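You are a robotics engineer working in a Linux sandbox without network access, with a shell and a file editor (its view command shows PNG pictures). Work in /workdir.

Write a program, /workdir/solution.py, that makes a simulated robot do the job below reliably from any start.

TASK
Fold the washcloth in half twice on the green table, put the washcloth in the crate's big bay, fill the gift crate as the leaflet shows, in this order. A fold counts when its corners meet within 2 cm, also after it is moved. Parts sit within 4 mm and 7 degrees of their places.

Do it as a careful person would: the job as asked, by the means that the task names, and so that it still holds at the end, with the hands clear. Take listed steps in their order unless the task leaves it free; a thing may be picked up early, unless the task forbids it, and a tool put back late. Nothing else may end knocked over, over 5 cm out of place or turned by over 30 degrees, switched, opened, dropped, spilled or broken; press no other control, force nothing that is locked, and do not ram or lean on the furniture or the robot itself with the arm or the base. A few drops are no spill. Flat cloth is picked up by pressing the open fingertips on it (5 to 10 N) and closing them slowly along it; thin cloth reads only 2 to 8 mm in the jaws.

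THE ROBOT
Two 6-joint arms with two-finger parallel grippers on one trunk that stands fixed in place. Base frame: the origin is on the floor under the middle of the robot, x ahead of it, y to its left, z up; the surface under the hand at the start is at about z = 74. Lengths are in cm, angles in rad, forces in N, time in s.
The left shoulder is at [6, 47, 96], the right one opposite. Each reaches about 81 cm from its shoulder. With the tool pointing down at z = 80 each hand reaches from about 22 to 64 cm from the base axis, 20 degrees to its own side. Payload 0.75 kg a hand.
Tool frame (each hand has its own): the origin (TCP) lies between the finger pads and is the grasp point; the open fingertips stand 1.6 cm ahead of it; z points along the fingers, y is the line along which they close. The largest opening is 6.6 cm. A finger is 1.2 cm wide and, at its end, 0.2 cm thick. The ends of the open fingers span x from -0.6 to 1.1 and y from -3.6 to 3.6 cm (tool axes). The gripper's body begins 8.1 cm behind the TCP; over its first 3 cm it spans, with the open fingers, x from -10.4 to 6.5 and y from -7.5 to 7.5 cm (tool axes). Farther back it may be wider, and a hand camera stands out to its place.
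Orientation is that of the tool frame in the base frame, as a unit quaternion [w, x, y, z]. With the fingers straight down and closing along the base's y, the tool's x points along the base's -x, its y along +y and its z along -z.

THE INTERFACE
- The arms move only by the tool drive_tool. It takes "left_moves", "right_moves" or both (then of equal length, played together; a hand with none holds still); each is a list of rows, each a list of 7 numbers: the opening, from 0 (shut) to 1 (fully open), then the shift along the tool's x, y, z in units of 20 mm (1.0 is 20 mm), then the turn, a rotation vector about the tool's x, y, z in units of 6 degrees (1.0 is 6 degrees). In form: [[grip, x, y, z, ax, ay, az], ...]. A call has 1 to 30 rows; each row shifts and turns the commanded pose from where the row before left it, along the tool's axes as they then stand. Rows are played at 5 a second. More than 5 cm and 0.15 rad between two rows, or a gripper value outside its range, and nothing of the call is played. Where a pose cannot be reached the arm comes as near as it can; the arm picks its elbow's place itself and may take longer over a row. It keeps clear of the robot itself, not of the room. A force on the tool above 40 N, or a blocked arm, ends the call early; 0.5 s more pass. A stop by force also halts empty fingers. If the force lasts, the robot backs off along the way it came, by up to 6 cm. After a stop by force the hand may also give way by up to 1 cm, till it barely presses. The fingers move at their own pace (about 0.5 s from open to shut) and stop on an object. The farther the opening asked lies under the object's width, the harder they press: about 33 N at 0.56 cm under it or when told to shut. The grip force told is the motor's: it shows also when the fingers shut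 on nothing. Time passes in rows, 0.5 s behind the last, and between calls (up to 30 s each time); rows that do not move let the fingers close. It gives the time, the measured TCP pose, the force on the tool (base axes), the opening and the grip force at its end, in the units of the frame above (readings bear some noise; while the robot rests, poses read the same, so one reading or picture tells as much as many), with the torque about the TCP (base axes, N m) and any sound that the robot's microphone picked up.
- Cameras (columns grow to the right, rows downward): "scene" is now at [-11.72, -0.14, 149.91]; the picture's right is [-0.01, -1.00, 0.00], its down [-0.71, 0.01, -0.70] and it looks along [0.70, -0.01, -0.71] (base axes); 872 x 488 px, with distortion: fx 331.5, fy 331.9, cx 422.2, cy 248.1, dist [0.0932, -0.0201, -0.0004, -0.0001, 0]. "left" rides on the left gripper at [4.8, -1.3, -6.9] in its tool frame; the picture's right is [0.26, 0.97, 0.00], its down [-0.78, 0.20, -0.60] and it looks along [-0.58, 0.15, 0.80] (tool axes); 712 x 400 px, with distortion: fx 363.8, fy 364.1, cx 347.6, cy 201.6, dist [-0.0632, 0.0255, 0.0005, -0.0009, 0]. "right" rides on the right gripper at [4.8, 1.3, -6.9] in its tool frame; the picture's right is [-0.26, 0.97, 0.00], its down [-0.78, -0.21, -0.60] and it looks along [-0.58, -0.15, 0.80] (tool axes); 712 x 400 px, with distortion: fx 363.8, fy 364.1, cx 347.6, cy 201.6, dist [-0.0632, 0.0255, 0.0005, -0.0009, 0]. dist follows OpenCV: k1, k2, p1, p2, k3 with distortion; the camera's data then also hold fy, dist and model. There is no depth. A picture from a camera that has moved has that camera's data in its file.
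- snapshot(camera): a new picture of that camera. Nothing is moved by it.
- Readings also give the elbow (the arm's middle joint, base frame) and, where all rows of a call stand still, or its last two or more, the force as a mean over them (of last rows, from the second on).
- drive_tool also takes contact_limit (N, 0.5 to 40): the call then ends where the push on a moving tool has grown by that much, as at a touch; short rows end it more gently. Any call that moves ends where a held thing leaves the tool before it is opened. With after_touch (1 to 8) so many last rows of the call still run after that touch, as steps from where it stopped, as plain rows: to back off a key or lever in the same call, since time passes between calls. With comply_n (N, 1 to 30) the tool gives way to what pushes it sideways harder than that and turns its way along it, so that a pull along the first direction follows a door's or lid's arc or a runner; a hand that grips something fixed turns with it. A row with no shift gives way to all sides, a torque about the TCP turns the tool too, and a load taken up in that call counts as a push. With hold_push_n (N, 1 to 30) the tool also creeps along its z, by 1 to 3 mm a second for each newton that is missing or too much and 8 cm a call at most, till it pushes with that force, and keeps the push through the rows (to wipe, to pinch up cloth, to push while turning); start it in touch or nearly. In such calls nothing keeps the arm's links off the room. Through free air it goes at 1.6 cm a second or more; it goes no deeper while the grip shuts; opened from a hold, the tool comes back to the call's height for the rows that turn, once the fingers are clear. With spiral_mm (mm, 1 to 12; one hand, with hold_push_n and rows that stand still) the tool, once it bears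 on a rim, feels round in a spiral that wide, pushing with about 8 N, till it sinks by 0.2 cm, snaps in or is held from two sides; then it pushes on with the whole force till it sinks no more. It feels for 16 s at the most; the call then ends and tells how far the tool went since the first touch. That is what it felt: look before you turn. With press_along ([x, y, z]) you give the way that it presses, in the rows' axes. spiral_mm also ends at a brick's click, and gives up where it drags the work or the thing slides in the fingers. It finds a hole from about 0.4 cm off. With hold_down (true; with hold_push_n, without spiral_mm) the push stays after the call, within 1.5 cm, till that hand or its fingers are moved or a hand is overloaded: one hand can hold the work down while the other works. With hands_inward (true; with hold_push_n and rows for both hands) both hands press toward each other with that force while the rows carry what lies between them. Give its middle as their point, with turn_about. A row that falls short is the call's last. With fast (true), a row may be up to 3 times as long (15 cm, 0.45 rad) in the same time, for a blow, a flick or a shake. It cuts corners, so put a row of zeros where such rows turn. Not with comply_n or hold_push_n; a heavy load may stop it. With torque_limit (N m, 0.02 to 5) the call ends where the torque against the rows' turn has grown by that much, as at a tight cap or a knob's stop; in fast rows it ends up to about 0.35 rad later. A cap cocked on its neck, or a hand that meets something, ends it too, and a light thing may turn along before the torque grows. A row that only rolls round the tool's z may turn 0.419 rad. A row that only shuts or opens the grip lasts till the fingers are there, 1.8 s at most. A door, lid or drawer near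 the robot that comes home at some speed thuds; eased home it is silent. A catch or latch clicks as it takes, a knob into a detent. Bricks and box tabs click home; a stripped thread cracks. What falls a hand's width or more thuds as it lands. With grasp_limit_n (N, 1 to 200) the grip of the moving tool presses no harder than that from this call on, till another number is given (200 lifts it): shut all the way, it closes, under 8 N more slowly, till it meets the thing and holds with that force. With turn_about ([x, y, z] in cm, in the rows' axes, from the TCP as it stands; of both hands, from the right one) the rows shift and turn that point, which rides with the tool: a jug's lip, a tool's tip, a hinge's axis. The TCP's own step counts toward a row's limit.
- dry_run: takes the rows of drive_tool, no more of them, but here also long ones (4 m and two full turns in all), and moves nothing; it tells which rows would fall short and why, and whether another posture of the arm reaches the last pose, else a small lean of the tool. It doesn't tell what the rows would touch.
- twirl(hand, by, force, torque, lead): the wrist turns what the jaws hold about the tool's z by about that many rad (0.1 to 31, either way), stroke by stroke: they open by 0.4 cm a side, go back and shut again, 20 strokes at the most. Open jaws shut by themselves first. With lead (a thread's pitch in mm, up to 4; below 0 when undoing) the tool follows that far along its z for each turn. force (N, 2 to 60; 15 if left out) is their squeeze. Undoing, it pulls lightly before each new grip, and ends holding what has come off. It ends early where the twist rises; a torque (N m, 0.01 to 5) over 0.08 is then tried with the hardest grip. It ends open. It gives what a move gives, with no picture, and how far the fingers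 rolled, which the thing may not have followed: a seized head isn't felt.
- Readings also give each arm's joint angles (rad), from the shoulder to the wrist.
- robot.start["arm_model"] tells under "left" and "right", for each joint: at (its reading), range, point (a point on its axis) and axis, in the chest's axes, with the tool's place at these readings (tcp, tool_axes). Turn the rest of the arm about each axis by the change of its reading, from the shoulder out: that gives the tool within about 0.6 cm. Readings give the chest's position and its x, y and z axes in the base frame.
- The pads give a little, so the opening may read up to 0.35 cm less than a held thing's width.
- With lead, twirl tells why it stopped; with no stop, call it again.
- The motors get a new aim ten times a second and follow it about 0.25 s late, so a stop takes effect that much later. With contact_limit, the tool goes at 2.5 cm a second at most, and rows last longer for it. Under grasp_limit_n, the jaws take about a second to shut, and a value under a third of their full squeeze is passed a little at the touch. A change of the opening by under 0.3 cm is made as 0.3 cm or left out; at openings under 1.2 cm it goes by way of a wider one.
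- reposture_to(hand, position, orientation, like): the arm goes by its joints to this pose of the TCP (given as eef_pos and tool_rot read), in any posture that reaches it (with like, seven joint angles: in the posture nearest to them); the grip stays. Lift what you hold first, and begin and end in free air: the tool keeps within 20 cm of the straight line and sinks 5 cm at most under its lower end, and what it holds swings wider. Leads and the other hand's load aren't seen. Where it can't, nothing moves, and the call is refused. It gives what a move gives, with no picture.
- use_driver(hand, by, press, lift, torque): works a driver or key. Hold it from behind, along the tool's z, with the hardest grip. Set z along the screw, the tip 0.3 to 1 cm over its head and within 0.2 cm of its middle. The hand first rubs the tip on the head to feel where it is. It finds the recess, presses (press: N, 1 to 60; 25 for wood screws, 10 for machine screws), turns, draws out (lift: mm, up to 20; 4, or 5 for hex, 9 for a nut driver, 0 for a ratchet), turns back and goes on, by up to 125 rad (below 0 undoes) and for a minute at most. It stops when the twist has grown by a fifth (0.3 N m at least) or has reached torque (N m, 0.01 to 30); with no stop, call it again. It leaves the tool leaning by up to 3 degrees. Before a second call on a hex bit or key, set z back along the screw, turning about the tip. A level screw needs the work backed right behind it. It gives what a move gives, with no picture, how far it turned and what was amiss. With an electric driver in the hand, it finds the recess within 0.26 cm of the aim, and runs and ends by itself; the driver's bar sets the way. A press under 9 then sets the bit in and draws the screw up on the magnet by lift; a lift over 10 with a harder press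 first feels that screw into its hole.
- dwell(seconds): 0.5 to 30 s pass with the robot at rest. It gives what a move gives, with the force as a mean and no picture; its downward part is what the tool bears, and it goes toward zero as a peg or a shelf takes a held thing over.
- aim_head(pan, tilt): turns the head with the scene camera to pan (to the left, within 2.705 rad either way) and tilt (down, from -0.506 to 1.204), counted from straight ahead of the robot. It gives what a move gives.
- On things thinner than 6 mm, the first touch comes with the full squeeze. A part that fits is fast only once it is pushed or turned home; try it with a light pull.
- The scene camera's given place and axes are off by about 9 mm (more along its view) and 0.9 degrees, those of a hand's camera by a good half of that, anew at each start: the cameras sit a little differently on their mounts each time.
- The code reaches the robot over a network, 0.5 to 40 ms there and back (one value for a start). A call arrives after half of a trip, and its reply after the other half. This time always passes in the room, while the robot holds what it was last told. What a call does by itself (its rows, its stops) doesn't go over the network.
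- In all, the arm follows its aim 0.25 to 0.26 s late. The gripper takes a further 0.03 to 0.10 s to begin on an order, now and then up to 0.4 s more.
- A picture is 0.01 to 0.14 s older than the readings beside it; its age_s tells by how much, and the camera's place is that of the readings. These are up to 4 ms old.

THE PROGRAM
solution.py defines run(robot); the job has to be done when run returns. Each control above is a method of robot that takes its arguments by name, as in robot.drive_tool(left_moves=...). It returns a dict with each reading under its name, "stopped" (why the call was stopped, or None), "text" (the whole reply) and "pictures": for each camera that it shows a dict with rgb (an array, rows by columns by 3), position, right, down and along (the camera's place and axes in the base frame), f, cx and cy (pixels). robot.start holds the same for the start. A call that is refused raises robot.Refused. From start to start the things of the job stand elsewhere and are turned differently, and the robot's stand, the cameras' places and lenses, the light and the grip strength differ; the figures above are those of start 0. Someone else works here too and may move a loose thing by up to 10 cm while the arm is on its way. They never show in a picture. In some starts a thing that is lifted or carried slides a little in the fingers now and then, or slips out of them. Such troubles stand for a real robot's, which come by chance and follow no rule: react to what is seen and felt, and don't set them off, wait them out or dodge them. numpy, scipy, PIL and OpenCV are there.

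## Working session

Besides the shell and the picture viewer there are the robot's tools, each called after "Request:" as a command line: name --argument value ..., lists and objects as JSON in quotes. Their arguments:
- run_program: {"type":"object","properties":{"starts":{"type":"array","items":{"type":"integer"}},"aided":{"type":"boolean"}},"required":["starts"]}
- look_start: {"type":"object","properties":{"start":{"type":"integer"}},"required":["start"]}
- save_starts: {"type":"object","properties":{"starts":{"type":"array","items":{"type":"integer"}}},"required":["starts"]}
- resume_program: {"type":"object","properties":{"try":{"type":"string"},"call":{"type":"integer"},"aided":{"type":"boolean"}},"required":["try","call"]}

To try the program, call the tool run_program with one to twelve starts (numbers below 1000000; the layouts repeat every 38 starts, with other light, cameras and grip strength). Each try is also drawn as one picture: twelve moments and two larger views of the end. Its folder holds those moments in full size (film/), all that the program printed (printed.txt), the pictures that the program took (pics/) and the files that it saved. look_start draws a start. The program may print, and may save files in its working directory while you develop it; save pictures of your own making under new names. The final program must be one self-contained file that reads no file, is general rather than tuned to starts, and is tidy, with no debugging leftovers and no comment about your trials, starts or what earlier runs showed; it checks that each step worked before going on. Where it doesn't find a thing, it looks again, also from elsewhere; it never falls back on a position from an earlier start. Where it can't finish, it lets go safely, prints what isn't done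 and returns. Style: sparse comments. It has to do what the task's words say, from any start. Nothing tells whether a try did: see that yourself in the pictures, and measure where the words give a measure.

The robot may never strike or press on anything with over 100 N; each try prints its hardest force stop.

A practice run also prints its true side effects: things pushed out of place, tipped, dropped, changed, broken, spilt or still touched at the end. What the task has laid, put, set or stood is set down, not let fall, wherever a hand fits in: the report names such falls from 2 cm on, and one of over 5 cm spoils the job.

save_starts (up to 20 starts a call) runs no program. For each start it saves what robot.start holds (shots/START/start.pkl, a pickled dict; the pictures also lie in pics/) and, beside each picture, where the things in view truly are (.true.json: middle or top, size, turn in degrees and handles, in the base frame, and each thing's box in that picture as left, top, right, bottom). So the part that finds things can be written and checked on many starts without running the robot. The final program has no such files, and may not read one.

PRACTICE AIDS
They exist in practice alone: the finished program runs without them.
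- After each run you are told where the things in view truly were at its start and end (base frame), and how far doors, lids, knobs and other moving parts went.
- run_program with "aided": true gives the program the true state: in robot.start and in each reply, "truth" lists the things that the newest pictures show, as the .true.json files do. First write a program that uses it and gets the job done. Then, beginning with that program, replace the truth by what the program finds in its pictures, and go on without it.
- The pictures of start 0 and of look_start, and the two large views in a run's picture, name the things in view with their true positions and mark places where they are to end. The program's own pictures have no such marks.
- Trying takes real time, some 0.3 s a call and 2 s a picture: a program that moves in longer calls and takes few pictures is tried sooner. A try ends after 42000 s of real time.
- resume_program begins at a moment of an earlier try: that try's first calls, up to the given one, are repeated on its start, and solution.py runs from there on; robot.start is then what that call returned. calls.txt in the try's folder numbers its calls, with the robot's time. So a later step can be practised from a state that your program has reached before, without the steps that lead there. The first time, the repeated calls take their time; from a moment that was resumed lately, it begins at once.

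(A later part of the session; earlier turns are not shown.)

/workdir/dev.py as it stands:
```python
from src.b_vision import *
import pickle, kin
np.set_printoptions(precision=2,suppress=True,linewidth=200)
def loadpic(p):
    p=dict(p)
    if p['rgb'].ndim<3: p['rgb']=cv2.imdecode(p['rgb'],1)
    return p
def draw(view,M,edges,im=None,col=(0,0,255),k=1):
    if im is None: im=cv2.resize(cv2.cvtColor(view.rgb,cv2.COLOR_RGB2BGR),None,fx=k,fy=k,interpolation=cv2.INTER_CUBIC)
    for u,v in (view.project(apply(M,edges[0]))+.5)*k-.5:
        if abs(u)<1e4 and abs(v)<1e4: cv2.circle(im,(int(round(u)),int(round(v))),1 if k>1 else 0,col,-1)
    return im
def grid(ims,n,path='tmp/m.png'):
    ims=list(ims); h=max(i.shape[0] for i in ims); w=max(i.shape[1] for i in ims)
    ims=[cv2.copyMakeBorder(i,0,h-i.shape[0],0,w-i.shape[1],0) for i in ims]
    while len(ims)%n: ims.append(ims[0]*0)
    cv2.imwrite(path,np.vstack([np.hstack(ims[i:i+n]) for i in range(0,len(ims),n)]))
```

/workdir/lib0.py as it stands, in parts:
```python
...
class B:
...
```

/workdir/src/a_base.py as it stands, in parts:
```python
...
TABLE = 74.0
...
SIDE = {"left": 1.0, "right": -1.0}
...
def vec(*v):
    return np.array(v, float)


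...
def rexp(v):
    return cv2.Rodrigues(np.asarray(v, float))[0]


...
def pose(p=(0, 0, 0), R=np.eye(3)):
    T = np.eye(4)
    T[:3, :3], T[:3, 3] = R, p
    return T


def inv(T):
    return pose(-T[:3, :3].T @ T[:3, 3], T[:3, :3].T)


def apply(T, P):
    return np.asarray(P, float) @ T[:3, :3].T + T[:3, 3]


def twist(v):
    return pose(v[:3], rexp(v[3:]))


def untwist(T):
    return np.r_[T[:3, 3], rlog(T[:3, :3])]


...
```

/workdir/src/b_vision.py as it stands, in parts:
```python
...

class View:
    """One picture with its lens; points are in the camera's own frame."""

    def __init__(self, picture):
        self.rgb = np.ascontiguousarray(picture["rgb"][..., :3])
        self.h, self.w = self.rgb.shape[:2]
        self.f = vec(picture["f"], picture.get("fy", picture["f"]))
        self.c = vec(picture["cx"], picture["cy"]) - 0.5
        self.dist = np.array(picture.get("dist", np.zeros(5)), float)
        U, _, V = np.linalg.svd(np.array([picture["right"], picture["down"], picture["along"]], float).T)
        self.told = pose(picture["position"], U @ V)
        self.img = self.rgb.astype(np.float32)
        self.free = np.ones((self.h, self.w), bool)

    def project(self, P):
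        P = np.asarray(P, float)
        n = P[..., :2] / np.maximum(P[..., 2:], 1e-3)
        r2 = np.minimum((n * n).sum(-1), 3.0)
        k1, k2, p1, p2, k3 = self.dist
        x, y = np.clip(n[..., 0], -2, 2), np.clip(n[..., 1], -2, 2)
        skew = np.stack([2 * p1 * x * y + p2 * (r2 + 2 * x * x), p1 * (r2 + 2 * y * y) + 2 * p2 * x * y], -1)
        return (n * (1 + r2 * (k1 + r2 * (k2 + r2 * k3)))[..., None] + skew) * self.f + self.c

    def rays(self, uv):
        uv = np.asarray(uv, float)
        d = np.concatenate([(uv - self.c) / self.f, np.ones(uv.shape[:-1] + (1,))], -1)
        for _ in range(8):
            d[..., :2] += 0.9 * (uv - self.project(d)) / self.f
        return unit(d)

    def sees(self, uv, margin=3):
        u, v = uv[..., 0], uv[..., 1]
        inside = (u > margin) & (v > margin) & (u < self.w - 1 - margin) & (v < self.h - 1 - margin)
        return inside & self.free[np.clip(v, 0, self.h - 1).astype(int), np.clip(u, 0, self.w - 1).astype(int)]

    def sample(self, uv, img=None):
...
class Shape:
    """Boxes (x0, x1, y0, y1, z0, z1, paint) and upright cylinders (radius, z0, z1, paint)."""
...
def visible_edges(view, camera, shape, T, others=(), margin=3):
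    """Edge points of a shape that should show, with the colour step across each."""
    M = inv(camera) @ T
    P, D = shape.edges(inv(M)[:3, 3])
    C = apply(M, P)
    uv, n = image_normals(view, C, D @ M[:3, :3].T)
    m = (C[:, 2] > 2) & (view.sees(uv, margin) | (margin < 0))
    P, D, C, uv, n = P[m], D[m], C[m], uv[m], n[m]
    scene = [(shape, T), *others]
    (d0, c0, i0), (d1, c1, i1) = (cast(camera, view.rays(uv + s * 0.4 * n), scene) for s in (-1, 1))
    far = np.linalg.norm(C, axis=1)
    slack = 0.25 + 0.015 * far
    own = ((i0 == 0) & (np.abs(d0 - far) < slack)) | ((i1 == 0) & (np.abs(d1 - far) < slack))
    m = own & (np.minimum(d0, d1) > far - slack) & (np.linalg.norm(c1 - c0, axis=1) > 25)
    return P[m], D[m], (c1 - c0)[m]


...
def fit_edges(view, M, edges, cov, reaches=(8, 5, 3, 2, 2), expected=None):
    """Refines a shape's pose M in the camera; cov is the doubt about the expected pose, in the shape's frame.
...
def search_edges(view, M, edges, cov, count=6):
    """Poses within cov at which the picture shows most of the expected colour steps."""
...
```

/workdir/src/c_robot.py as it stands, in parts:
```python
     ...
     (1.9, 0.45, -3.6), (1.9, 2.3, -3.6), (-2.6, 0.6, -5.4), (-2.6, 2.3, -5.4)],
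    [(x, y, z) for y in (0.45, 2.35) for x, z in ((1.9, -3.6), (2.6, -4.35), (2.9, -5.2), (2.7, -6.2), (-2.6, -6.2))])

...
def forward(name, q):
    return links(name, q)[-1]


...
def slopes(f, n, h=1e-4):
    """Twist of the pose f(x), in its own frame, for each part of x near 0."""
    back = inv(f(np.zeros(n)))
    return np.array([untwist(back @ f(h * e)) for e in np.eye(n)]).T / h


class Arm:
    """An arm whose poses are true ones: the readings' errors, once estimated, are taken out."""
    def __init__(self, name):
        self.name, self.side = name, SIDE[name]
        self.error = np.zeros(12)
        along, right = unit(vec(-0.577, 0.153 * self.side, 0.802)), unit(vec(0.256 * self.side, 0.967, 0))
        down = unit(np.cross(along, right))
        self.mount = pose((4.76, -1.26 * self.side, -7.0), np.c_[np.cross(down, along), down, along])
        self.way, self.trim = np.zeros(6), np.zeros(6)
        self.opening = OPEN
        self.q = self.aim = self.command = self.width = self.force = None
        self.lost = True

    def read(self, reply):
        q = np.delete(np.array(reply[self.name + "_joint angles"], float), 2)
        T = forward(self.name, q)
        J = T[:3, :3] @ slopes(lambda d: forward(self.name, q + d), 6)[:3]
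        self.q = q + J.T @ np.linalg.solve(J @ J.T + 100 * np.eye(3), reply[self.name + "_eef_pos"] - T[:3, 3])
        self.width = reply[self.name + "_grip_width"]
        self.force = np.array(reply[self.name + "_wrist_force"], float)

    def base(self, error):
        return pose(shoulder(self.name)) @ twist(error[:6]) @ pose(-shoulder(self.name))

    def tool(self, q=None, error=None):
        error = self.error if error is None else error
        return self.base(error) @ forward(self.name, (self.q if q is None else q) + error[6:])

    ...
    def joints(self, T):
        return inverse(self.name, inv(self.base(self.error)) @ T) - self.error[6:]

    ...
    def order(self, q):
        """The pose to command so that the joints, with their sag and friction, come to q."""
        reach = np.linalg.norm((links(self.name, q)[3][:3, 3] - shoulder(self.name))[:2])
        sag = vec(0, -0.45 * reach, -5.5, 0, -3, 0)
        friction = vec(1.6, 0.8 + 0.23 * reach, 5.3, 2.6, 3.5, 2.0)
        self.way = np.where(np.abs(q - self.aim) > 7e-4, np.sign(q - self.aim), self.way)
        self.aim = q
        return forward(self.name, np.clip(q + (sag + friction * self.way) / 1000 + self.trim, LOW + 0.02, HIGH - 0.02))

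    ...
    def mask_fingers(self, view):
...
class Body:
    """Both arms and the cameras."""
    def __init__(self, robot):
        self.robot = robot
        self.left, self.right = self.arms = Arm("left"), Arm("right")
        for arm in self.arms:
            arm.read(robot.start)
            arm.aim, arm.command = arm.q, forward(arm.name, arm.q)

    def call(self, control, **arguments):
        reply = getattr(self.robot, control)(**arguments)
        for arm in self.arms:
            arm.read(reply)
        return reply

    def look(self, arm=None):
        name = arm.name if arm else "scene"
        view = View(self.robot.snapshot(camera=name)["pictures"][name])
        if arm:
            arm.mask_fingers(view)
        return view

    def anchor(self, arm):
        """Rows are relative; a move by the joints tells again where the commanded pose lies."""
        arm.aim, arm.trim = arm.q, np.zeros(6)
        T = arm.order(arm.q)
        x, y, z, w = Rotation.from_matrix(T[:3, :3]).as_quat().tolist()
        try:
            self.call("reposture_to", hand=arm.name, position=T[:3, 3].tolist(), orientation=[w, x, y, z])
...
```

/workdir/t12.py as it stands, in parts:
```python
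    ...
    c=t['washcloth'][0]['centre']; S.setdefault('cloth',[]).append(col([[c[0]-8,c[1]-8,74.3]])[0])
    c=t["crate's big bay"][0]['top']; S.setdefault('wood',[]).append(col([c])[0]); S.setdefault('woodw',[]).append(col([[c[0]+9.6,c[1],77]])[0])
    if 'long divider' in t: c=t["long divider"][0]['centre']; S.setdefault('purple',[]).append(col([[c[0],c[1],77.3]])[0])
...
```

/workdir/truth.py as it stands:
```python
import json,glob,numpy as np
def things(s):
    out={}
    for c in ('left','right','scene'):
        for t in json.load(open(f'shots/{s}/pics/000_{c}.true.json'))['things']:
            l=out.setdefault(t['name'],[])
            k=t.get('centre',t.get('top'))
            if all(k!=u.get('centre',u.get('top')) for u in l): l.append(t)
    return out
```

View /workdir/tmp/m.png

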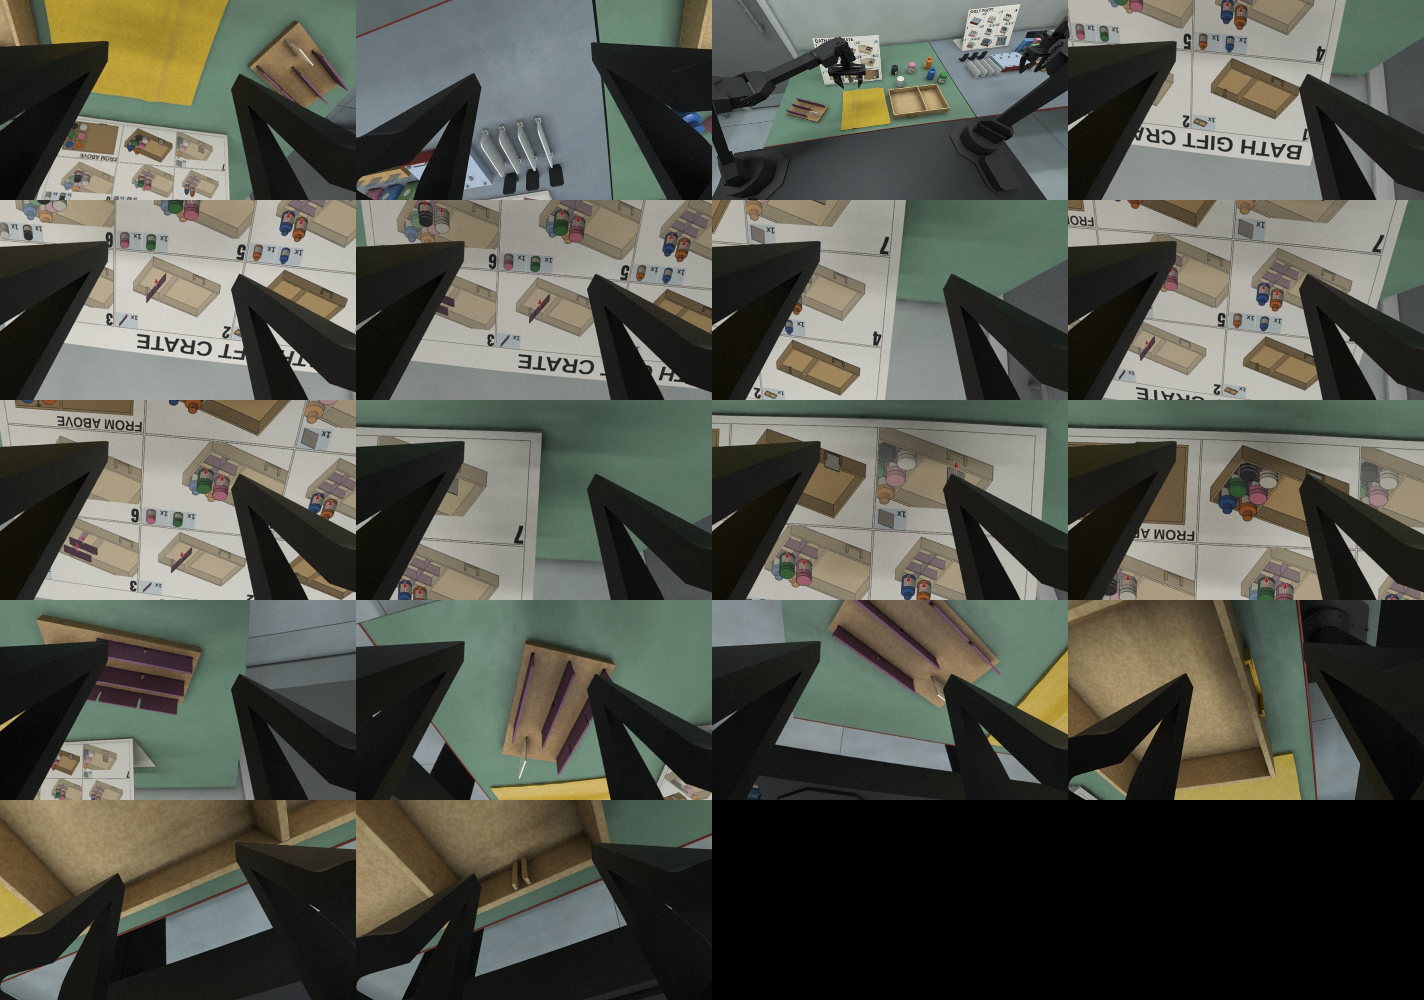

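```bash
cd /workdir && python3 - <<'EOF'
import re
p='src/b_vision.py'; t=open(p).read()
t=t.replace('''class View:
    """One picture''','''# Log red/green, log blue/green, and the range of log brightness, all against the table's colour
TONES = {
    "table": (0, 0, -0.9, 0.4),
    "cloth": (0.41, -0.87, -1.2, 0.5),
    "wood": (0.46, -0.23, -1.0, 0.5),
    "orange": (0.80, -0.72, -0.9, 0.3),
    "blue": (-0.3, 0.57, -0.9, 0.1),
    "pink": (0.65, 0.28, -0.35, 0.6),
    "purple": (0.62, 0.33, -1.6, -0.45),
    "green": (-0.31, -0.35, -1.0, 0.1),
    "white": (0.24, 0.1, -0.05, 0.9),
    "black": (0.2, 0.15, -2.5, -0.6),
}


class View:
    """One picture''')
t=t.replace('''    def project(self, P):''','''    def table_tone(self):
        """The table's colour in this picture, and the share of the picture that shows it."""
        tone = tones(cv2.resize(self.img, None, fx=0.25, fy=0.25, interpolation=cv2.INTER_AREA)).reshape(-1, 3)
        middle = vec(-0.33, -0.15, 4.9)
        for width in (0.17, 0.1, 0.06):
            m = (np.abs(tone - middle) < (width, width, 0.7)).all(1)
            middle = np.median(tone[m], 0) if m.any() else middle
        return middle, m.mean()

    def sort_colours(self, table):
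        tone = tones(cv2.GaussianBlur(self.img, (0, 0), 0.8)) - table.astype(np.float32)
        gap = np.array([np.hypot(np.hypot(tone[..., 0] - a, tone[..., 1] - b),
                                 0.5 * (tone[..., 2] - np.clip(tone[..., 2], low, high)))
                        for a, b, low, high in TONES.values()])
        self.label = np.where((gap.min(0) < 0.25) & self.free, gap.argmin(0), -1)

    def mask(self, *paints):
        return np.isin(self.label, [list(TONES).index(p) for p in paints])

    def project(self, P):''',1)
t=t.replace('''class View:
    """One picture''','''def tones(img):
    log = np.log(img + 2)
    return np.stack([log[..., 0] - log[..., 1], log[..., 2] - log[..., 1], log.mean(-1)], -1)


class View:
    """One picture''',1)
t=t.replace('''        self.free = np.ones((self.h, self.w), bool)
''','''        self.free = np.ones((self.h, self.w), bool)
        self.label = None
''',1)
t=t.replace("m = (C[:, 2] > 2) & (view.sees(uv, margin) | (margin < 0))","m = (C[:, 2] > 2) & (view.sees(uv, margin) | (margin < 0)) & (apply(T, P)[:, 2] > TABLE + 0.7)")
open(p,'w').write(t)
EOF
cat > t13.py <<'EOF'
from dev import *
import time
COL=np.array([(90,130,90),(0,255,255),(60,130,190),(0,120,255),(255,80,0),(200,130,255),(130,0,130),(0,220,0),(255,255,255),(40,40,40),(128,128,128)],np.uint8)
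ims=[]
for s in (3,7,10,19,24,30):
    st=pickle.load(open(f'shots/{s}/start.pkl','rb'))
    for c in ('scene','left'):
        v=View(st['pictures'][c]); t0=time.time(); tt,sh=v.table_tone(); v.sort_colours(tt); print(s,c,tt,round(sh,2),round(time.time()-t0,2))
        im=COL[v.label]
        ims.append(im[100:400,150:750] if c=='scene' else cv2.resize(im,(534,300),interpolation=cv2.INTER_NEAREST))
grid(ims[0::2]+ims[1::2],3)
EOF
python3 t13.py
```

```text
3 scene [-0.29 -0.11  4.74] 0.14 0.08
3 left [-0.2  -0.16  4.79] 0.32 0.04
7 scene [-0.29 -0.13  4.83] 0.07 0.06
7 left [-0.34 -0.1   4.82] 0.27 0.04
10 scene [-0.3  -0.1   4.83] 0.07 0.06
10 left [-0.27 -0.14  4.77] 0.27 0.04
19 scene [-0.23 -0.18  4.92] 0.12 0.05
19 left [-0.28 -0.17  4.81] 0.3 0.04
24 scene [-0.29 -0.11  4.72] 0.11 0.06
24 left [-0.26 -0.11  4.72] 0.3 0.04
30 scene [-0.3  -0.11  4.79] 0.11 0.06
30 left [-0.27 -0.13  4.8 ] 0.23 0.04
```

View /workdir/tmp/m.png

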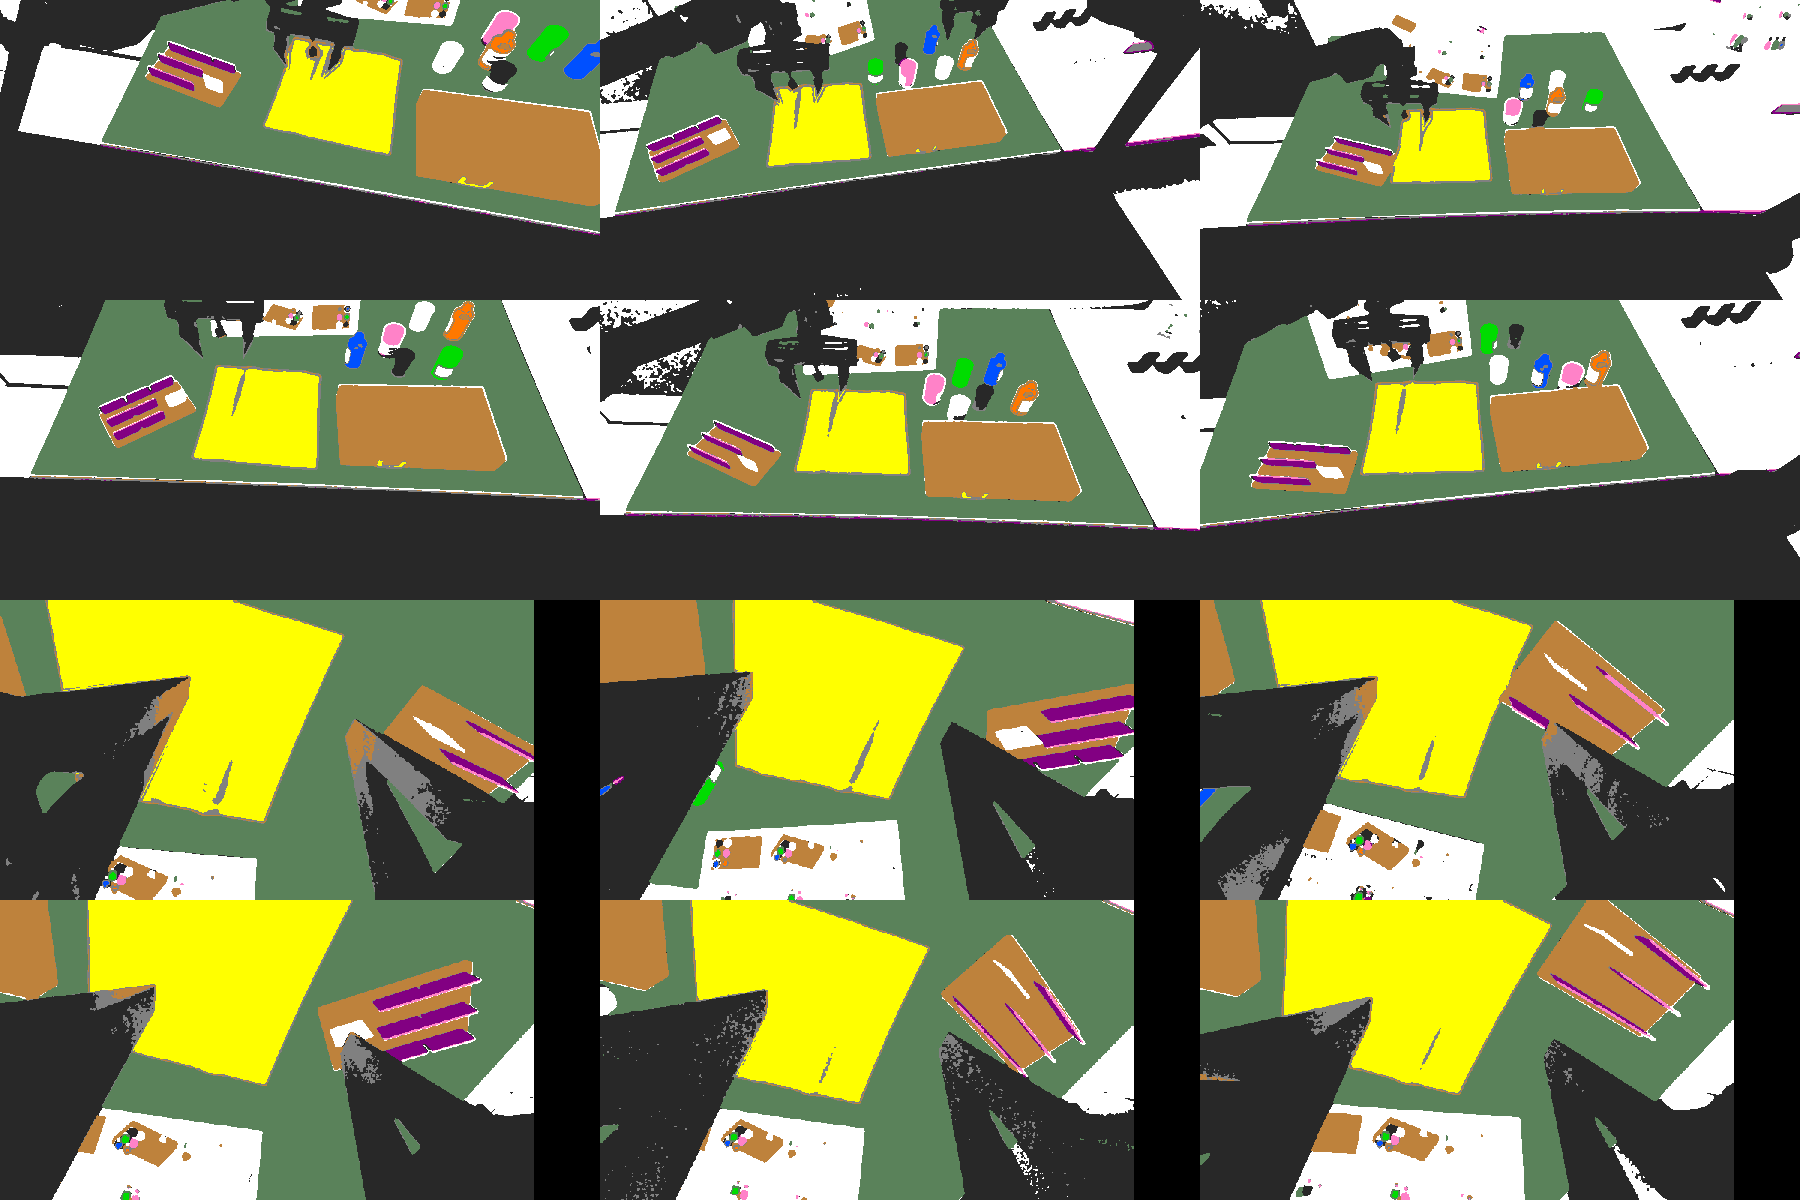

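```bash
cd /workdir && python3 - <<'EOF'
p='src/c_robot.py'; t=open(p).read()
t=t.replace("self.error = np.zeros(12)","self.error = np.zeros(18)")
t=t.replace("(self.q if q is None else q) + error[6:])","(self.q if q is None else q) + error[6:12] + error[12:])")
t=t.replace("inv(self.base(self.error)) @ T) - self.error[6:]","inv(self.base(self.error)) @ T) - self.error[6:12] - self.error[12:]")
t=t.replace("for y in (0.45, 2.35)","for y in (0.45, 2.55)")
t=t.replace('''        self.q = self.aim = self.command''','''        self.travel = np.zeros(6)
        self.q = self.aim = self.command''')
t=t.replace('''        self.way = np.where(np.abs(q - self.aim) > 7e-4, np.sign(q - self.aim), self.way)
''','''        self.way = np.where(np.abs(q - self.aim) > 7e-4, np.sign(q - self.aim), self.way)
        self.travel += np.abs(q - self.aim)
''')
t=t.replace('''        self.left, self.right = self.arms = Arm("left"), Arm("right")
''','''        self.left, self.right = self.arms = Arm("left"), Arm("right")
        self.tones = {}
''')
t=t.replace('''        if arm:
            arm.mask_fingers(view)
        return view
''','''        if arm:
            arm.mask_fingers(view)
        tone, share = view.table_tone()
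        if share > self.tones.get(name, (0, -1))[1]:
            self.tones[name] = tone, share
        view.arm = arm
        view.sort_colours(self.tones[name][0])
        return view
''')
open(p,'w').write(t)
p='src/b_vision.py'; t=open(p).read()
t=t.replace("        self.label = None\n","        self.label = self.arm = None\n")
open(p,'w').write(t)
EOF
cat > src/d_world.py <<'EOF'
from src.c_robot import *


# Where things are

CRATE = Shape([(-10.2, 10.2, -17.1, 17.1, 0, 0.6, "wood"), (-9.6, 9.6, -3.7, -3.1, 0.6, 5.2, "wood"),
               (-10.2, -9.6, -17.1, 17.1, 0, 5.2, "wood"), (9.6, 10.2, -17.1, 17.1, 0, 5.2, "wood"),
               (-9.6, 9.6, -17.1, -16.5, 0, 5.2, "wood"), (-9.6, 9.6, 16.5, 17.1, 0, 5.2, "wood")])
RACK_BASE = (-10.4, 10.4, -5.6, 5.6, 0, 1.4, "rack")
RACK = Shape([RACK_BASE, (-9.5, 9.5, 4.35, 4.65, 0.4, 4.6, "purple"), (-9.5, 3.1, -0.15, 0.15, 0.4, 4.6, "purple"),
              (-9.5, 3.1, -4.65, -4.35, 0.4, 4.6, "purple"), (4.7, 9.7, -2.3, -2.1, 0.4, 6.0, "card")])
PLAY = np.radians((0.06, 0.1, 0.1, 0.3, 0.3, 0.3))
PARTS = {"scene": slice(0, 6), "crate": slice(6, 9), "rack": slice(9, 12), "left": slice(12, 30), "right": slice(30, 48)}


def on_plane(view, camera, uv, z):
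    d = view.rays(uv) @ camera[:3, :3].T
    return camera[:3, 3] + d * ((z - camera[2, 3]) / np.minimum(d[..., 2:], -0.05))


def blobs(mask, least=30):
    """Outlines of a mask's patches, the largest first."""
    found = cv2.findContours(mask.astype(np.uint8), cv2.RETR_EXTERNAL, cv2.CHAIN_APPROX_NONE)[0]
    return [c[:, 0].astype(float) for c in sorted(found, key=cv2.contourArea, reverse=True) if cv2.contourArea(c) > least]


def rectangle(P):
    """Middle, length, width and the long side's angle of the smallest rectangle round points."""
    middle, (a, b), angle = cv2.minAreaRect(P[:, :2].astype(np.float32))
    return vec(*middle), max(a, b), min(a, b), np.radians(angle + 90 * (b > a))


class World:
    """A Kalman filter over the crate, the rack and the errors of the scene camera and both arms."""

    def __init__(self, body):
        self.body = body
        arm = np.r_[0.4, 0.4, 0.4, np.radians((0.45, 0.45, 0.45, 0.8, 1, 1, 1.5, 1.5, 2.5)), PLAY]
        self.x = np.zeros(48)
        self.cov = np.diag(np.r_[0.6, 0.6, 1.0, [0.01] * 3, np.zeros(6), arm, arm] ** 2)
        for arm in body.arms:
            arm.error = self.x[PARTS[arm.name]]
        self.shapes = {"crate": CRATE, "rack": RACK}

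    def place(self, name, x=None):
        x, y, yaw = (self.x if x is None else x)[PARTS[name]]
        return pose((x, y, TABLE), rexp(Z * yaw))

    def camera(self, view, x=None):
        x = self.x if x is None else x
        if view.arm:
            return view.arm.tool(error=x[PARTS[view.arm.name]]) @ view.arm.mount
        return view.told @ twist(x[PARTS["scene"]])

    def reset(self, name, value, doubt):
        part = PARTS[name]
        self.x[part] = value
        self.cov[part], self.cov[:, part] = 0, 0
        self.cov[part, part] = np.diag(vec(*doubt) ** 2)

    def age(self):
        """The play in a joint is forgotten as the joint moves."""
        for arm in self.body.arms:
            i = np.arange(48)[PARTS[arm.name]][12:]
            keep = np.exp(-arm.travel / 0.12 - arm.travel.max() / 1.0)
            self.x[i] *= keep
            self.cov[i] *= keep[:, None]
            self.cov[:, i] *= keep
            self.cov[i, i] += (1 - keep ** 2) * PLAY ** 2
            arm.travel = np.zeros(6)

    def relation(self, view, name):
        """A thing's pose in the camera as a function of the state, its slopes, and the doubt about it."""
        def seen(x):
            return inv(self.camera(view, x)) @ self.place(name, x)

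        H = slopes(lambda d: seen(self.x + d), 48)
        J = slopes(lambda d: twist(d) @ seen(self.x), 6)
        noise = J @ np.diag(vec(0.03, 0.03, 0.06, 0.001, 0.001, 0.001) ** 2) @ J.T
        return seen, H, H @ self.cov @ H.T + noise

    def match(self, view, name, others=()):
        self.age()
        seen, _, cov = self.relation(view, name)
        shape, T, expected = self.shapes[name], self.place(name), seen(self.x)
        return match_shape(view, shape, T, expected, cov, others)

    def observe(self, view, name, others=(), least=0.5):
        """Takes in what a picture shows of the crate or the rack. Tells whether it was where expected."""
        M, info, share = self.match(view, name, others)
        self.body.note("observe", name, view.arm and view.arm.name, share, untwist(inv(self.relation(view, name)[0](self.x)) @ M))
        if share < least:
            return False
        start = self.x.copy()
        for _ in range(3):
            seen, H, cov = self.relation(view, name)
            gain = self.cov @ H.T @ np.linalg.inv(cov)
            self.x[:] = start + gain @ (untwist(inv(seen(self.x)) @ M) + H @ (self.x - start))
        self.cov -= gain @ (cov - np.linalg.inv(info + np.linalg.inv(cov))) @ gain.T
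        self.cov = (self.cov + self.cov.T) / 2
        return True

    def find(self, view, name, others=()):
        """Finds the crate or the rack anywhere in a picture."""
        paints, height, size, turn = {"crate": (("wood",), 3.0, (35, 24), np.pi / 2),
                                      "rack": (("wood", "purple"), 1.5, (22, 14), 0)}[name]
        mask = cv2.morphologyEx(view.mask(*paints).astype(np.uint8), cv2.MORPH_CLOSE, np.ones((3, 3)))
        mask = cv2.morphologyEx(mask, cv2.MORPH_OPEN, np.ones((5, 5)))
        before, tries = (self.x.copy(), self.cov.copy()), []
        for outline in blobs(mask, 300)[:4]:
            middle, length, width, yaw = rectangle(on_plane(view, self.camera(view), outline, TABLE + height))
            for half in (0, np.pi) if np.abs(vec(length, width) / size - 1).max() < 0.35 else ():
                value = (*middle, (yaw + turn + half + np.pi) % (2 * np.pi) - np.pi)
                self.reset(name, value, (1.5, 1.5, 0.08))
                tries.append((self.match(view, name, others)[2], value))
        if tries:
            self.reset(name, max(tries)[1], (1.5, 1.5, 0.08))
            if self.observe(view, name, others):
                return True
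        self.x[:], self.cov = before
        return False
EOF
cat >> src/b_vision.py <<'EOF'


def match_shape(view, shape, T, expected, cov, others=()):
    """Fits a shape that stands at T and is expected, with doubt cov, at a pose in the camera."""
    def edges(M):
        return visible_edges(view, T @ inv(M), shape, T, others)

    first = edges(expected)
    if len(first[0]) < 12:
        return expected, np.zeros((6, 6)), 0.0
    best = fit_edges(view, expected, first, cov)
    if best[2] < 0.8:
        for M in search_edges(view, expected, first, cov):
            best = max(best, fit_edges(view, M, edges(M), cov, expected=expected), key=lambda fit: fit[2])
    return fit_edges(view, best[0], edges(best[0]), cov, (3, 2, 2), expected)
EOF
python3 - <<'EOF'
p='/workdir/src/c_robot.py'; t=open(p).read()
t=t.replace('''    def call(self, control''','''    def note(self, *words):
        pass

    def call(self, control''')
open(p,'w').write(t)
EOF
cat > t14.py <<'EOF'
from dev import *
from src.d_world import *
from truth import things
import time
class Fake:
    def __init__(s,st): s.start=st
    def snapshot(s,camera): return s.start
for s in range(40):
    st=pickle.load(open(f'shots/{s}/start.pkl','rb')); t=things(s)
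    b=Body(Fake(st)); w=World(b); L=[]; b.note=lambda *a:L.append(round(a[3],2))
    t0=time.time(); v=b.look(); a=w.find(v,'crate'); r=w.find(v,'rack')
    c=t["crate's big bay"][0]['top']; k=t.get('divider rack',[None])[0]
    print(s,a,r,L,w.x[6:8]-(c[0],c[1]-6.7),np.degrees(w.x[8]).round(1),k and (w.x[9:11]-k['centre'][:2],(np.degrees(w.x[11])-k['yaw']).round(1)),round(time.time()-t0,1))
EOF
python3 t14.py | sed 's/np.float64//g;s/array//g'
```

```text
0 True True [(1.0), (0.89)] [ 1.66 -0.18] -0.3 (([ 1.98, -0.19]), (-0.3)) 0.4
1 True True [(1.0), (0.86)] [-1.25 -0.48] -0.7 (([-0.54, -0.5 ]), (-1.2)) 0.4
2 True True [(0.98), (0.95)] [ 1.17 -0.7 ] -0.8 (([ 2.18, -0.91]), (-0.7)) 0.4
3 True True [(1.0), (0.94)] [ 0.44 -0.09] -0.7 (([ 1.25, -0.16]), (-1.0)) 0.4
4 True True [(0.99), (0.96)] [ 0.47 -0.26] -0.9 (([ 1.39, -0.36]), (-0.6)) 0.4
5 True True [(0.99), (0.89)] [ 0.44 -1.22] -0.3 (([ 0.8 , -1.27]), (-0.5)) 0.4
6 True True [(1.0), (0.94)] [0.86 1.38] 0.8 (([-0.07,  1.33]), (0.8)) 0.4
7 True True [(1.0), (0.95)] [-0.38 -0.77] -0.6 None 0.4
8 True True [(0.99), (0.96)] [ 0.05 -0.41] 0.3 None 0.4
9 True True [(1.0), (0.74)] [ 0.12 -0.04] 0.3 (([-0.11, -0.02]), (0.2)) 0.8
10 True True [(1.0), (0.96)] [-1.37 -0.96] -0.5 (([-0.73, -0.96]), (-0.7)) 0.4
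11 True True [(1.0), (0.88)] [-0.75  0.15] 0.1 (([-0.85,  0.18]), (0.0)) 0.4
12 True True [(0.99), (0.82)] [ 0.97 -0.28] 0.3 (([ 0.69, -0.28]), (-0.2)) 0.4
13 True True [(1.0), (0.92)] [ 0.2  -1.02] -0.5 (([ 0.76, -0.93]), (-0.4)) 0.4
14 True True [(0.99), (0.92)] [-0.12  0.37] 0.4 (([-0.5 ,  0.35]), (0.7)) 0.4
15 True True [(1.0), (0.9)] [0.35 0.07] -0.2 (([0.59, 0.12]), (0.0)) 0.4
16 True True [(1.0), (0.93)] [-0.46 -0.73] -0.9 (([ 0.61, -0.71]), (-1.4)) 0.9
17 True True [(1.0), (0.87)] [-0.1  -0.27] 0.2 (([-0.31, -0.23]), (-0.0)) 0.4
18 False False [] [-38.3  35. ] 0.0 (([-42.7, -33.7]), (94.0)) 0.1
19 True True [(1.0), (0.98)] [0.48 0.62] 0.5 (([-0.04,  0.63]), (0.8)) 0.4
20 True True [(1.0), (0.82)] [-1.99 -0.65] -0.9 (([-0.99, -0.64]), (-0.7)) 0.4
21 True True [(1.0), (0.82)] [ 0.62 -0.27] 0.6 (([-0.15, -0.25]), (1.1)) 0.4
22 True True [(1.0), (0.85)] [-0.36  0.62] 0.3 (([-0.7 ,  0.63]), (0.5)) 0.4
23 True True [(1.0), (0.92)] [-0.96 -0.6 ] 0.0 (([-0.95, -0.64]), (-0.0)) 0.4
24 True True [(1.0), (0.88)] [0.86 1.66] 1.1 (([-0.37,  1.64]), (0.7)) 0.4
25 True True [(0.99), (0.81)] [ 0.73 -0.03] -0.2 (([ 0.98, -0.09]), (-0.4)) 0.4
26 True True [(1.0), (0.89)] [-0.19  0.48] 0.6 (([-0.8 ,  0.54]), (0.4)) 0.4
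27 True True [(1.0), (0.97)] [-0.53  0.21] -0.3 (([-0.2 ,  0.24]), (-0.4)) 0.4
28 True True [(1.0), (0.96)] [-0.53 -0.92] -0.4 (([-0.07, -0.96]), (0.0)) 0.4
29 True True [(1.0), (0.79)] [ 0.17 -0.24] 0.3 (([-0.13, -0.23]), (-0.1)) 0.8
30 True True [(1.0), (0.85)] [ 0.34 -0.25] -0.3 (([ 0.67, -0.16]), (-0.3)) 0.4
31 True True [(1.0), (0.79)] [-0.63 -1.27] -0.9 (([ 0.39, -1.18]), (-1.4)) 0.8
32 True True [(1.0), (0.77)] [-0.75 -0.45] 0.4 (([-1.19, -0.44]), (0.5)) 0.8
33 True True [(1.0), (0.91)] [-0.61 -1.12] -1.2 (([ 0.66, -1.02]), (-0.9)) 0.4
34 True True [(1.0), (0.88)] [-0.6  -1.12] -0.5 (([-0.06, -1.12]), (-1.1)) 0.4
35 True True [(1.0), (0.89)] [0.34 0.1 ] -0.2 (([0.48, 0.19]), (-0.4)) 0.4
36 True True [(1.0), (0.97)] [-0.08  0.11] -0.3 None 0.4
37 True True [(1.0), (0.96)] [-1.76 -1.51] -0.9 (([-0.67, -1.49]), (-1.0)) 0.7
38 True True [(1.0), (0.79)] [-1.24  1.1 ] -0.5 (([-0.67,  1.13]), (-0.5)) 0.8
39 True True [(1.0), (0.89)] [-1.45 -0.72] -0.5 (([-0.89, -0.71]), (-1.0)) 0.4
```

```bash
cd /workdir && python3 - <<'EOF'
p='src/b_vision.py'; t=open(p).read()
a=t.index("    def table_tone"); b=t.index("    def sort_colours")
t=t[:a]+'''    def table_tone(self):
        """The table's colour, from the part of it within reach, and how much of that shows."""
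        P = np.stack(np.meshgrid(np.arange(28, 85.0), np.arange(-55, 45.0), [TABLE]), -1).reshape(-1, 3)
        C = apply(inv(self.told), P)
        uv = self.project(C)
        tone = tones(self.sample(uv[self.sees(uv) & (C[:, 2] > 2)], cv2.blur(self.img, (3, 3))))
        middle = vec(-0.3, -0.14, 4.8)
        for width in (0.17, 0.1, 0.06):
            m = (np.abs(tone - middle) < (width, width, 0.7)).all(1)
            middle = np.median(tone[m], 0) if m.any() else middle
        return middle, m.sum()

'''+t[b:]
open(p,'w').write(t)
EOF
python3 t14.py | awk '{print $1,$2,$3}' | tr '\n' ';'; python3 - <<'EOF'
from dev import *
for s in range(40):
    st=pickle.load(open(f'shots/{s}/start.pkl','rb'))
    print(s,[ (lambda x:(x[0].round(2).tolist(),int(x[1])))(View(st['pictures'][c]).table_tone()) for c in ('scene','left','right')]) if s%6==0 else 0
EOF
```

```text
0 True True;1 True True;2 True True;3 True True;4 True True;5 True True;6 True True;7 True True;8 True True;9 True True;10 True True;11 True True;12 True True;13 True True;14 True True;15 True True;16 True True;17 True True;18 True True;19 True True;20 True True;21 True True;22 True True;23 True True;24 True True;25 True True;26 True True;27 True True;28 True True;29 True True;30 True True;31 True True;32 True True;33 True True;34 True True;35 True True;36 True True;37 True True;38 True True;39 True True;0 [([-0.2800000011920929, -0.09000000357627869, 4.949999809265137], 2372), ([-0.28999999165534973, -0.10000000149011612, 4.909999847412109], 1340), ([-0.23999999463558197, -0.09000000357627869, 4.980000019073486], 131)]
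6 [([-0.23999999463558197, -0.15000000596046448, 4.760000228881836], 2141), ([-0.28999999165534973, -0.11999999731779099, 4.690000057220459], 1747), ([-0.25999999046325684, -0.15000000596046448, 4.760000228881836], 733)]
12 [([-0.20999999344348907, -0.15000000596046448, 4.929999828338623], 2367), ([-0.3799999952316284, -0.05999999865889549, 4.909999847412109], 1159), ([-0.23000000417232513, -0.10999999940395355, 5.070000171661377], 172)]
18 [([-0.36000001430511475, -0.11999999731779099, 4.880000114440918], 2066), ([-0.25, -0.15000000596046448, 4.849999904632568], 1256), ([-0.2800000011920929, -0.2199999988079071, 4.820000171661377], 932)]
24 [([-0.28999999165534973, -0.10999999940395355, 4.71999979019165], 2326), ([-0.27000001072883606, -0.10999999940395355, 4.71999979019165], 1164), ([-0.2199999988079071, -0.11999999731779099, 4.78000020980835], 193)]
30 [([-0.30000001192092896, -0.11999999731779099, 4.789999961853027], 2110), ([-0.27000001072883606, -0.14000000059604645, 4.800000190734863], 973), ([-0.25999999046325684, -0.11999999731779099, 4.929999828338623], 189)]
36 [([-0.25, -0.11999999731779099, 4.929999828338623], 2146), ([-0.20999999344348907, -0.1899999976158142, 5.21999979019165], 1538), ([-0.1899999976158142, -0.17000000178813934, 4.929999828338623], 143)]
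```

```bash
cd /workdir && cat m_fr.py | head -50; sed -n 1,25p t10.py; tail -5 runs/008_start0/calls.txt
```

```text
def run(robot):
    rng=np.random.default_rng(2); log=[]; txt=[]
    cmd={}
    for h in SIDE:
        cmd[h]=pose((35,25*SIDE[h],100),DOWN)
        r=robot.reposture_to(hand=h,position=list(cmd[h][:3,3]),orientation=matq(DOWN))
        txt.append(r['text'])
    def rows(A,Bp,n):
        out=[]
        for i in range(n):
            d=untwist(inv(blend(A,Bp,i/n))@blend(A,Bp,(i+1)/n)); out.append([1.]+list(map(float,d[:3]/2))+list(map(float,d[3:]/np.radians(6))))
        return out
    def go(T,tag):
        n=int(max(max(np.linalg.norm(T[h][:3,3]-cmd[h][:3,3])/3.5,np.linalg.norm(rlog(T[h][:3,:3].T@cmd[h][:3,:3]))/.12) for h in T))+1
        r=robot.drive_tool(**{h+'_moves':rows(cmd[h],T[h],n) for h in T}); cmd.update(T)
        log.append((tag,{h:ik(h,cmd[h]) for h in SIDE},{k:v for k,v in r.items() if k not in('pictures','text','truth')}))
    for k in range(14):
        T={}
        for h in SIDE:
            while 1:
                t=pose((rng.uniform(25,62),SIDE[h]*rng.uniform(20,50),rng.uniform(92,102)),rz(rng.uniform(-60,60))@ry(rng.uniform(-35,10))@rx(rng.uniform(-20,20))@DOWN)
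                if all(ok(h,blend(cmd[h],t,u)) for u in np.linspace(0,1,12)) and ik(h,t)[2]>.6: break
            T[h]=t
        go(T,'big')
        q={h:ik(h,T[h]) for h in SIDE}; sg=rng.choice([-1,1],6)
        for a in (.04,.045,.05,-.0,-.005,-.01):
            go({h:fk(h,q[h]+a*sg) for h in SIDE},a)
    pickle.dump((log,txt),open('log.pkl','wb'))
from dev import *
from src.c_robot import *
mounts=pickle.load(open('tmp/mounts.pkl','rb'))
ims=[]
for s in (2,5):
  log=pickle.load(open(f'runs/007_start{s}/log.pkl','rb'))[1]
  for h in SIDE:
    a=Arm(h); f=[e for e in log if e[0]=='f' and e[1]==h]
    a.read(f[0][2]); ok=a.fit_mount(View(loadpic(f[0][3]))); d=untwist(inv(mounts[(s,h)])@a.mount); print(ok,d[:3],np.degrees(d[3:]))
    for e in (f[0],f[2],f[3]):
        a.read(e[2]); v=View(loadpic(e[3])); a.mask_fingers(v)
        im=cv2.cvtColor(v.rgb,cv2.COLOR_RGB2BGR); im[~v.free,2]=120; ims.append(cv2.resize(im,None,fx=.6,fy=.6,interpolation=cv2.INTER_AREA))
grid(ims,3)
96 102.5 s drive_tool
97 103.4 s drive_tool
98 104.1 s drive_tool
99 104.8 s drive_tool
100 105.6 s drive_tool
```

```bash
cd /workdir && cat > t15.py <<'EOF'
from dev import *
from src.c_robot import *
for s in (0,5):
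  log,txt=pickle.load(open(f'runs/008_start{s}/log.pkl','rb'))
  for h in SIDE:
    A=[];B=[];Q=[]
    for tag,c,r in log:
        a=Arm(h); a.read(r); T=forward(h,a.q); J=slopes(lambda d:forward(h,a.q+d),6)
        J=np.vstack([T[:3,:3]@J[:3]/100,T[:3,:3]@J[3:]])
        tau=J.T@np.r_[r[h+'_wrist_force'],r[h+'_torque']]
        A.append(c[h]-a.q); B.append(tau)
    A=np.array(A);B=np.array(B)
    out=[]
    for j in range(6):
        k=np.polyfit(A[:,j],B[:,j],1); out.append((k[0],k[1],np.corrcoef(A[:,j],B[:,j])[0,1]))
    print(s,h,np.array(out).T.round(2).tolist())
print(txt[0])
EOF
python3 t15.py
```

```text
0 left [[-4.97, -6.25, -87.91, -5.38, 12.58, -0.57], [-0.02, 0.11, -0.47, -0.01, 0.02, -0.0], [-0.09, -0.17, -0.77, -0.25, 0.1, -0.12]]
0 right [[-0.14, -18.07, -93.12, -11.2, -16.94, -0.01], [0.02, -0.15, -0.48, -0.01, -0.11, 0.0], [-0.0, -0.37, -0.7, -0.35, -0.14, -0.0]]
5 left [[-3.68, -6.39, -89.71, -5.45, 2.73, -0.87], [-0.02, 0.04, -0.58, -0.0, -0.07, 0.0], [-0.05, -0.17, -0.76, -0.26, 0.02, -0.17]]
5 right [[-7.33, -12.78, -105.88, -7.88, 15.8, -0.56], [-0.0, -0.07, -0.51, -0.01, -0.0, 0.0], [-0.08, -0.31, -0.84, -0.38, 0.14, -0.09]]
time: 1.3
left_eef_pos: [34.9, 24.88, 99.08]
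left_tool_rot: [-0.011, 0.0, 1.0, 0.01]
left_wrist_force: [3.1, -1.9, 0.5]
left_torque: [0.06, 0.12, 0.01]
left_grip_width: 6.59
left_grip_force: 0.1
left_joint angles: [0.654, 0.058, 0.0, 1.733, -0.002, 1.379, 0.654]
left_elbow: [12.1, 42.3, 125.6]
right_eef_pos: [38.41, -24.54, 106.07]
right_tool_rot: [-0.007, -0.002, 1.0, -0.004]
right_wrist_force: [0.0, 0.0, -0.5]
right_torque: [-0.01, -0.02, -0.02]
right_grip_width: 6.59
right_grip_force: 0.0
right_joint angles: [0.606, 0.129, 0.0, 1.407, 0.002, 1.621, 0.602]
right_elbow: [13.99, -41.4, 125.0]
chest position: [-0.01, 0.01, 95.99]
chest axes: [[1.0, 0.0, 0.0], [0.0, 1.0, 0.0], [0.0, 0.0, 1.0]]
head pan, tilt: [-0.195, 0.942]
```

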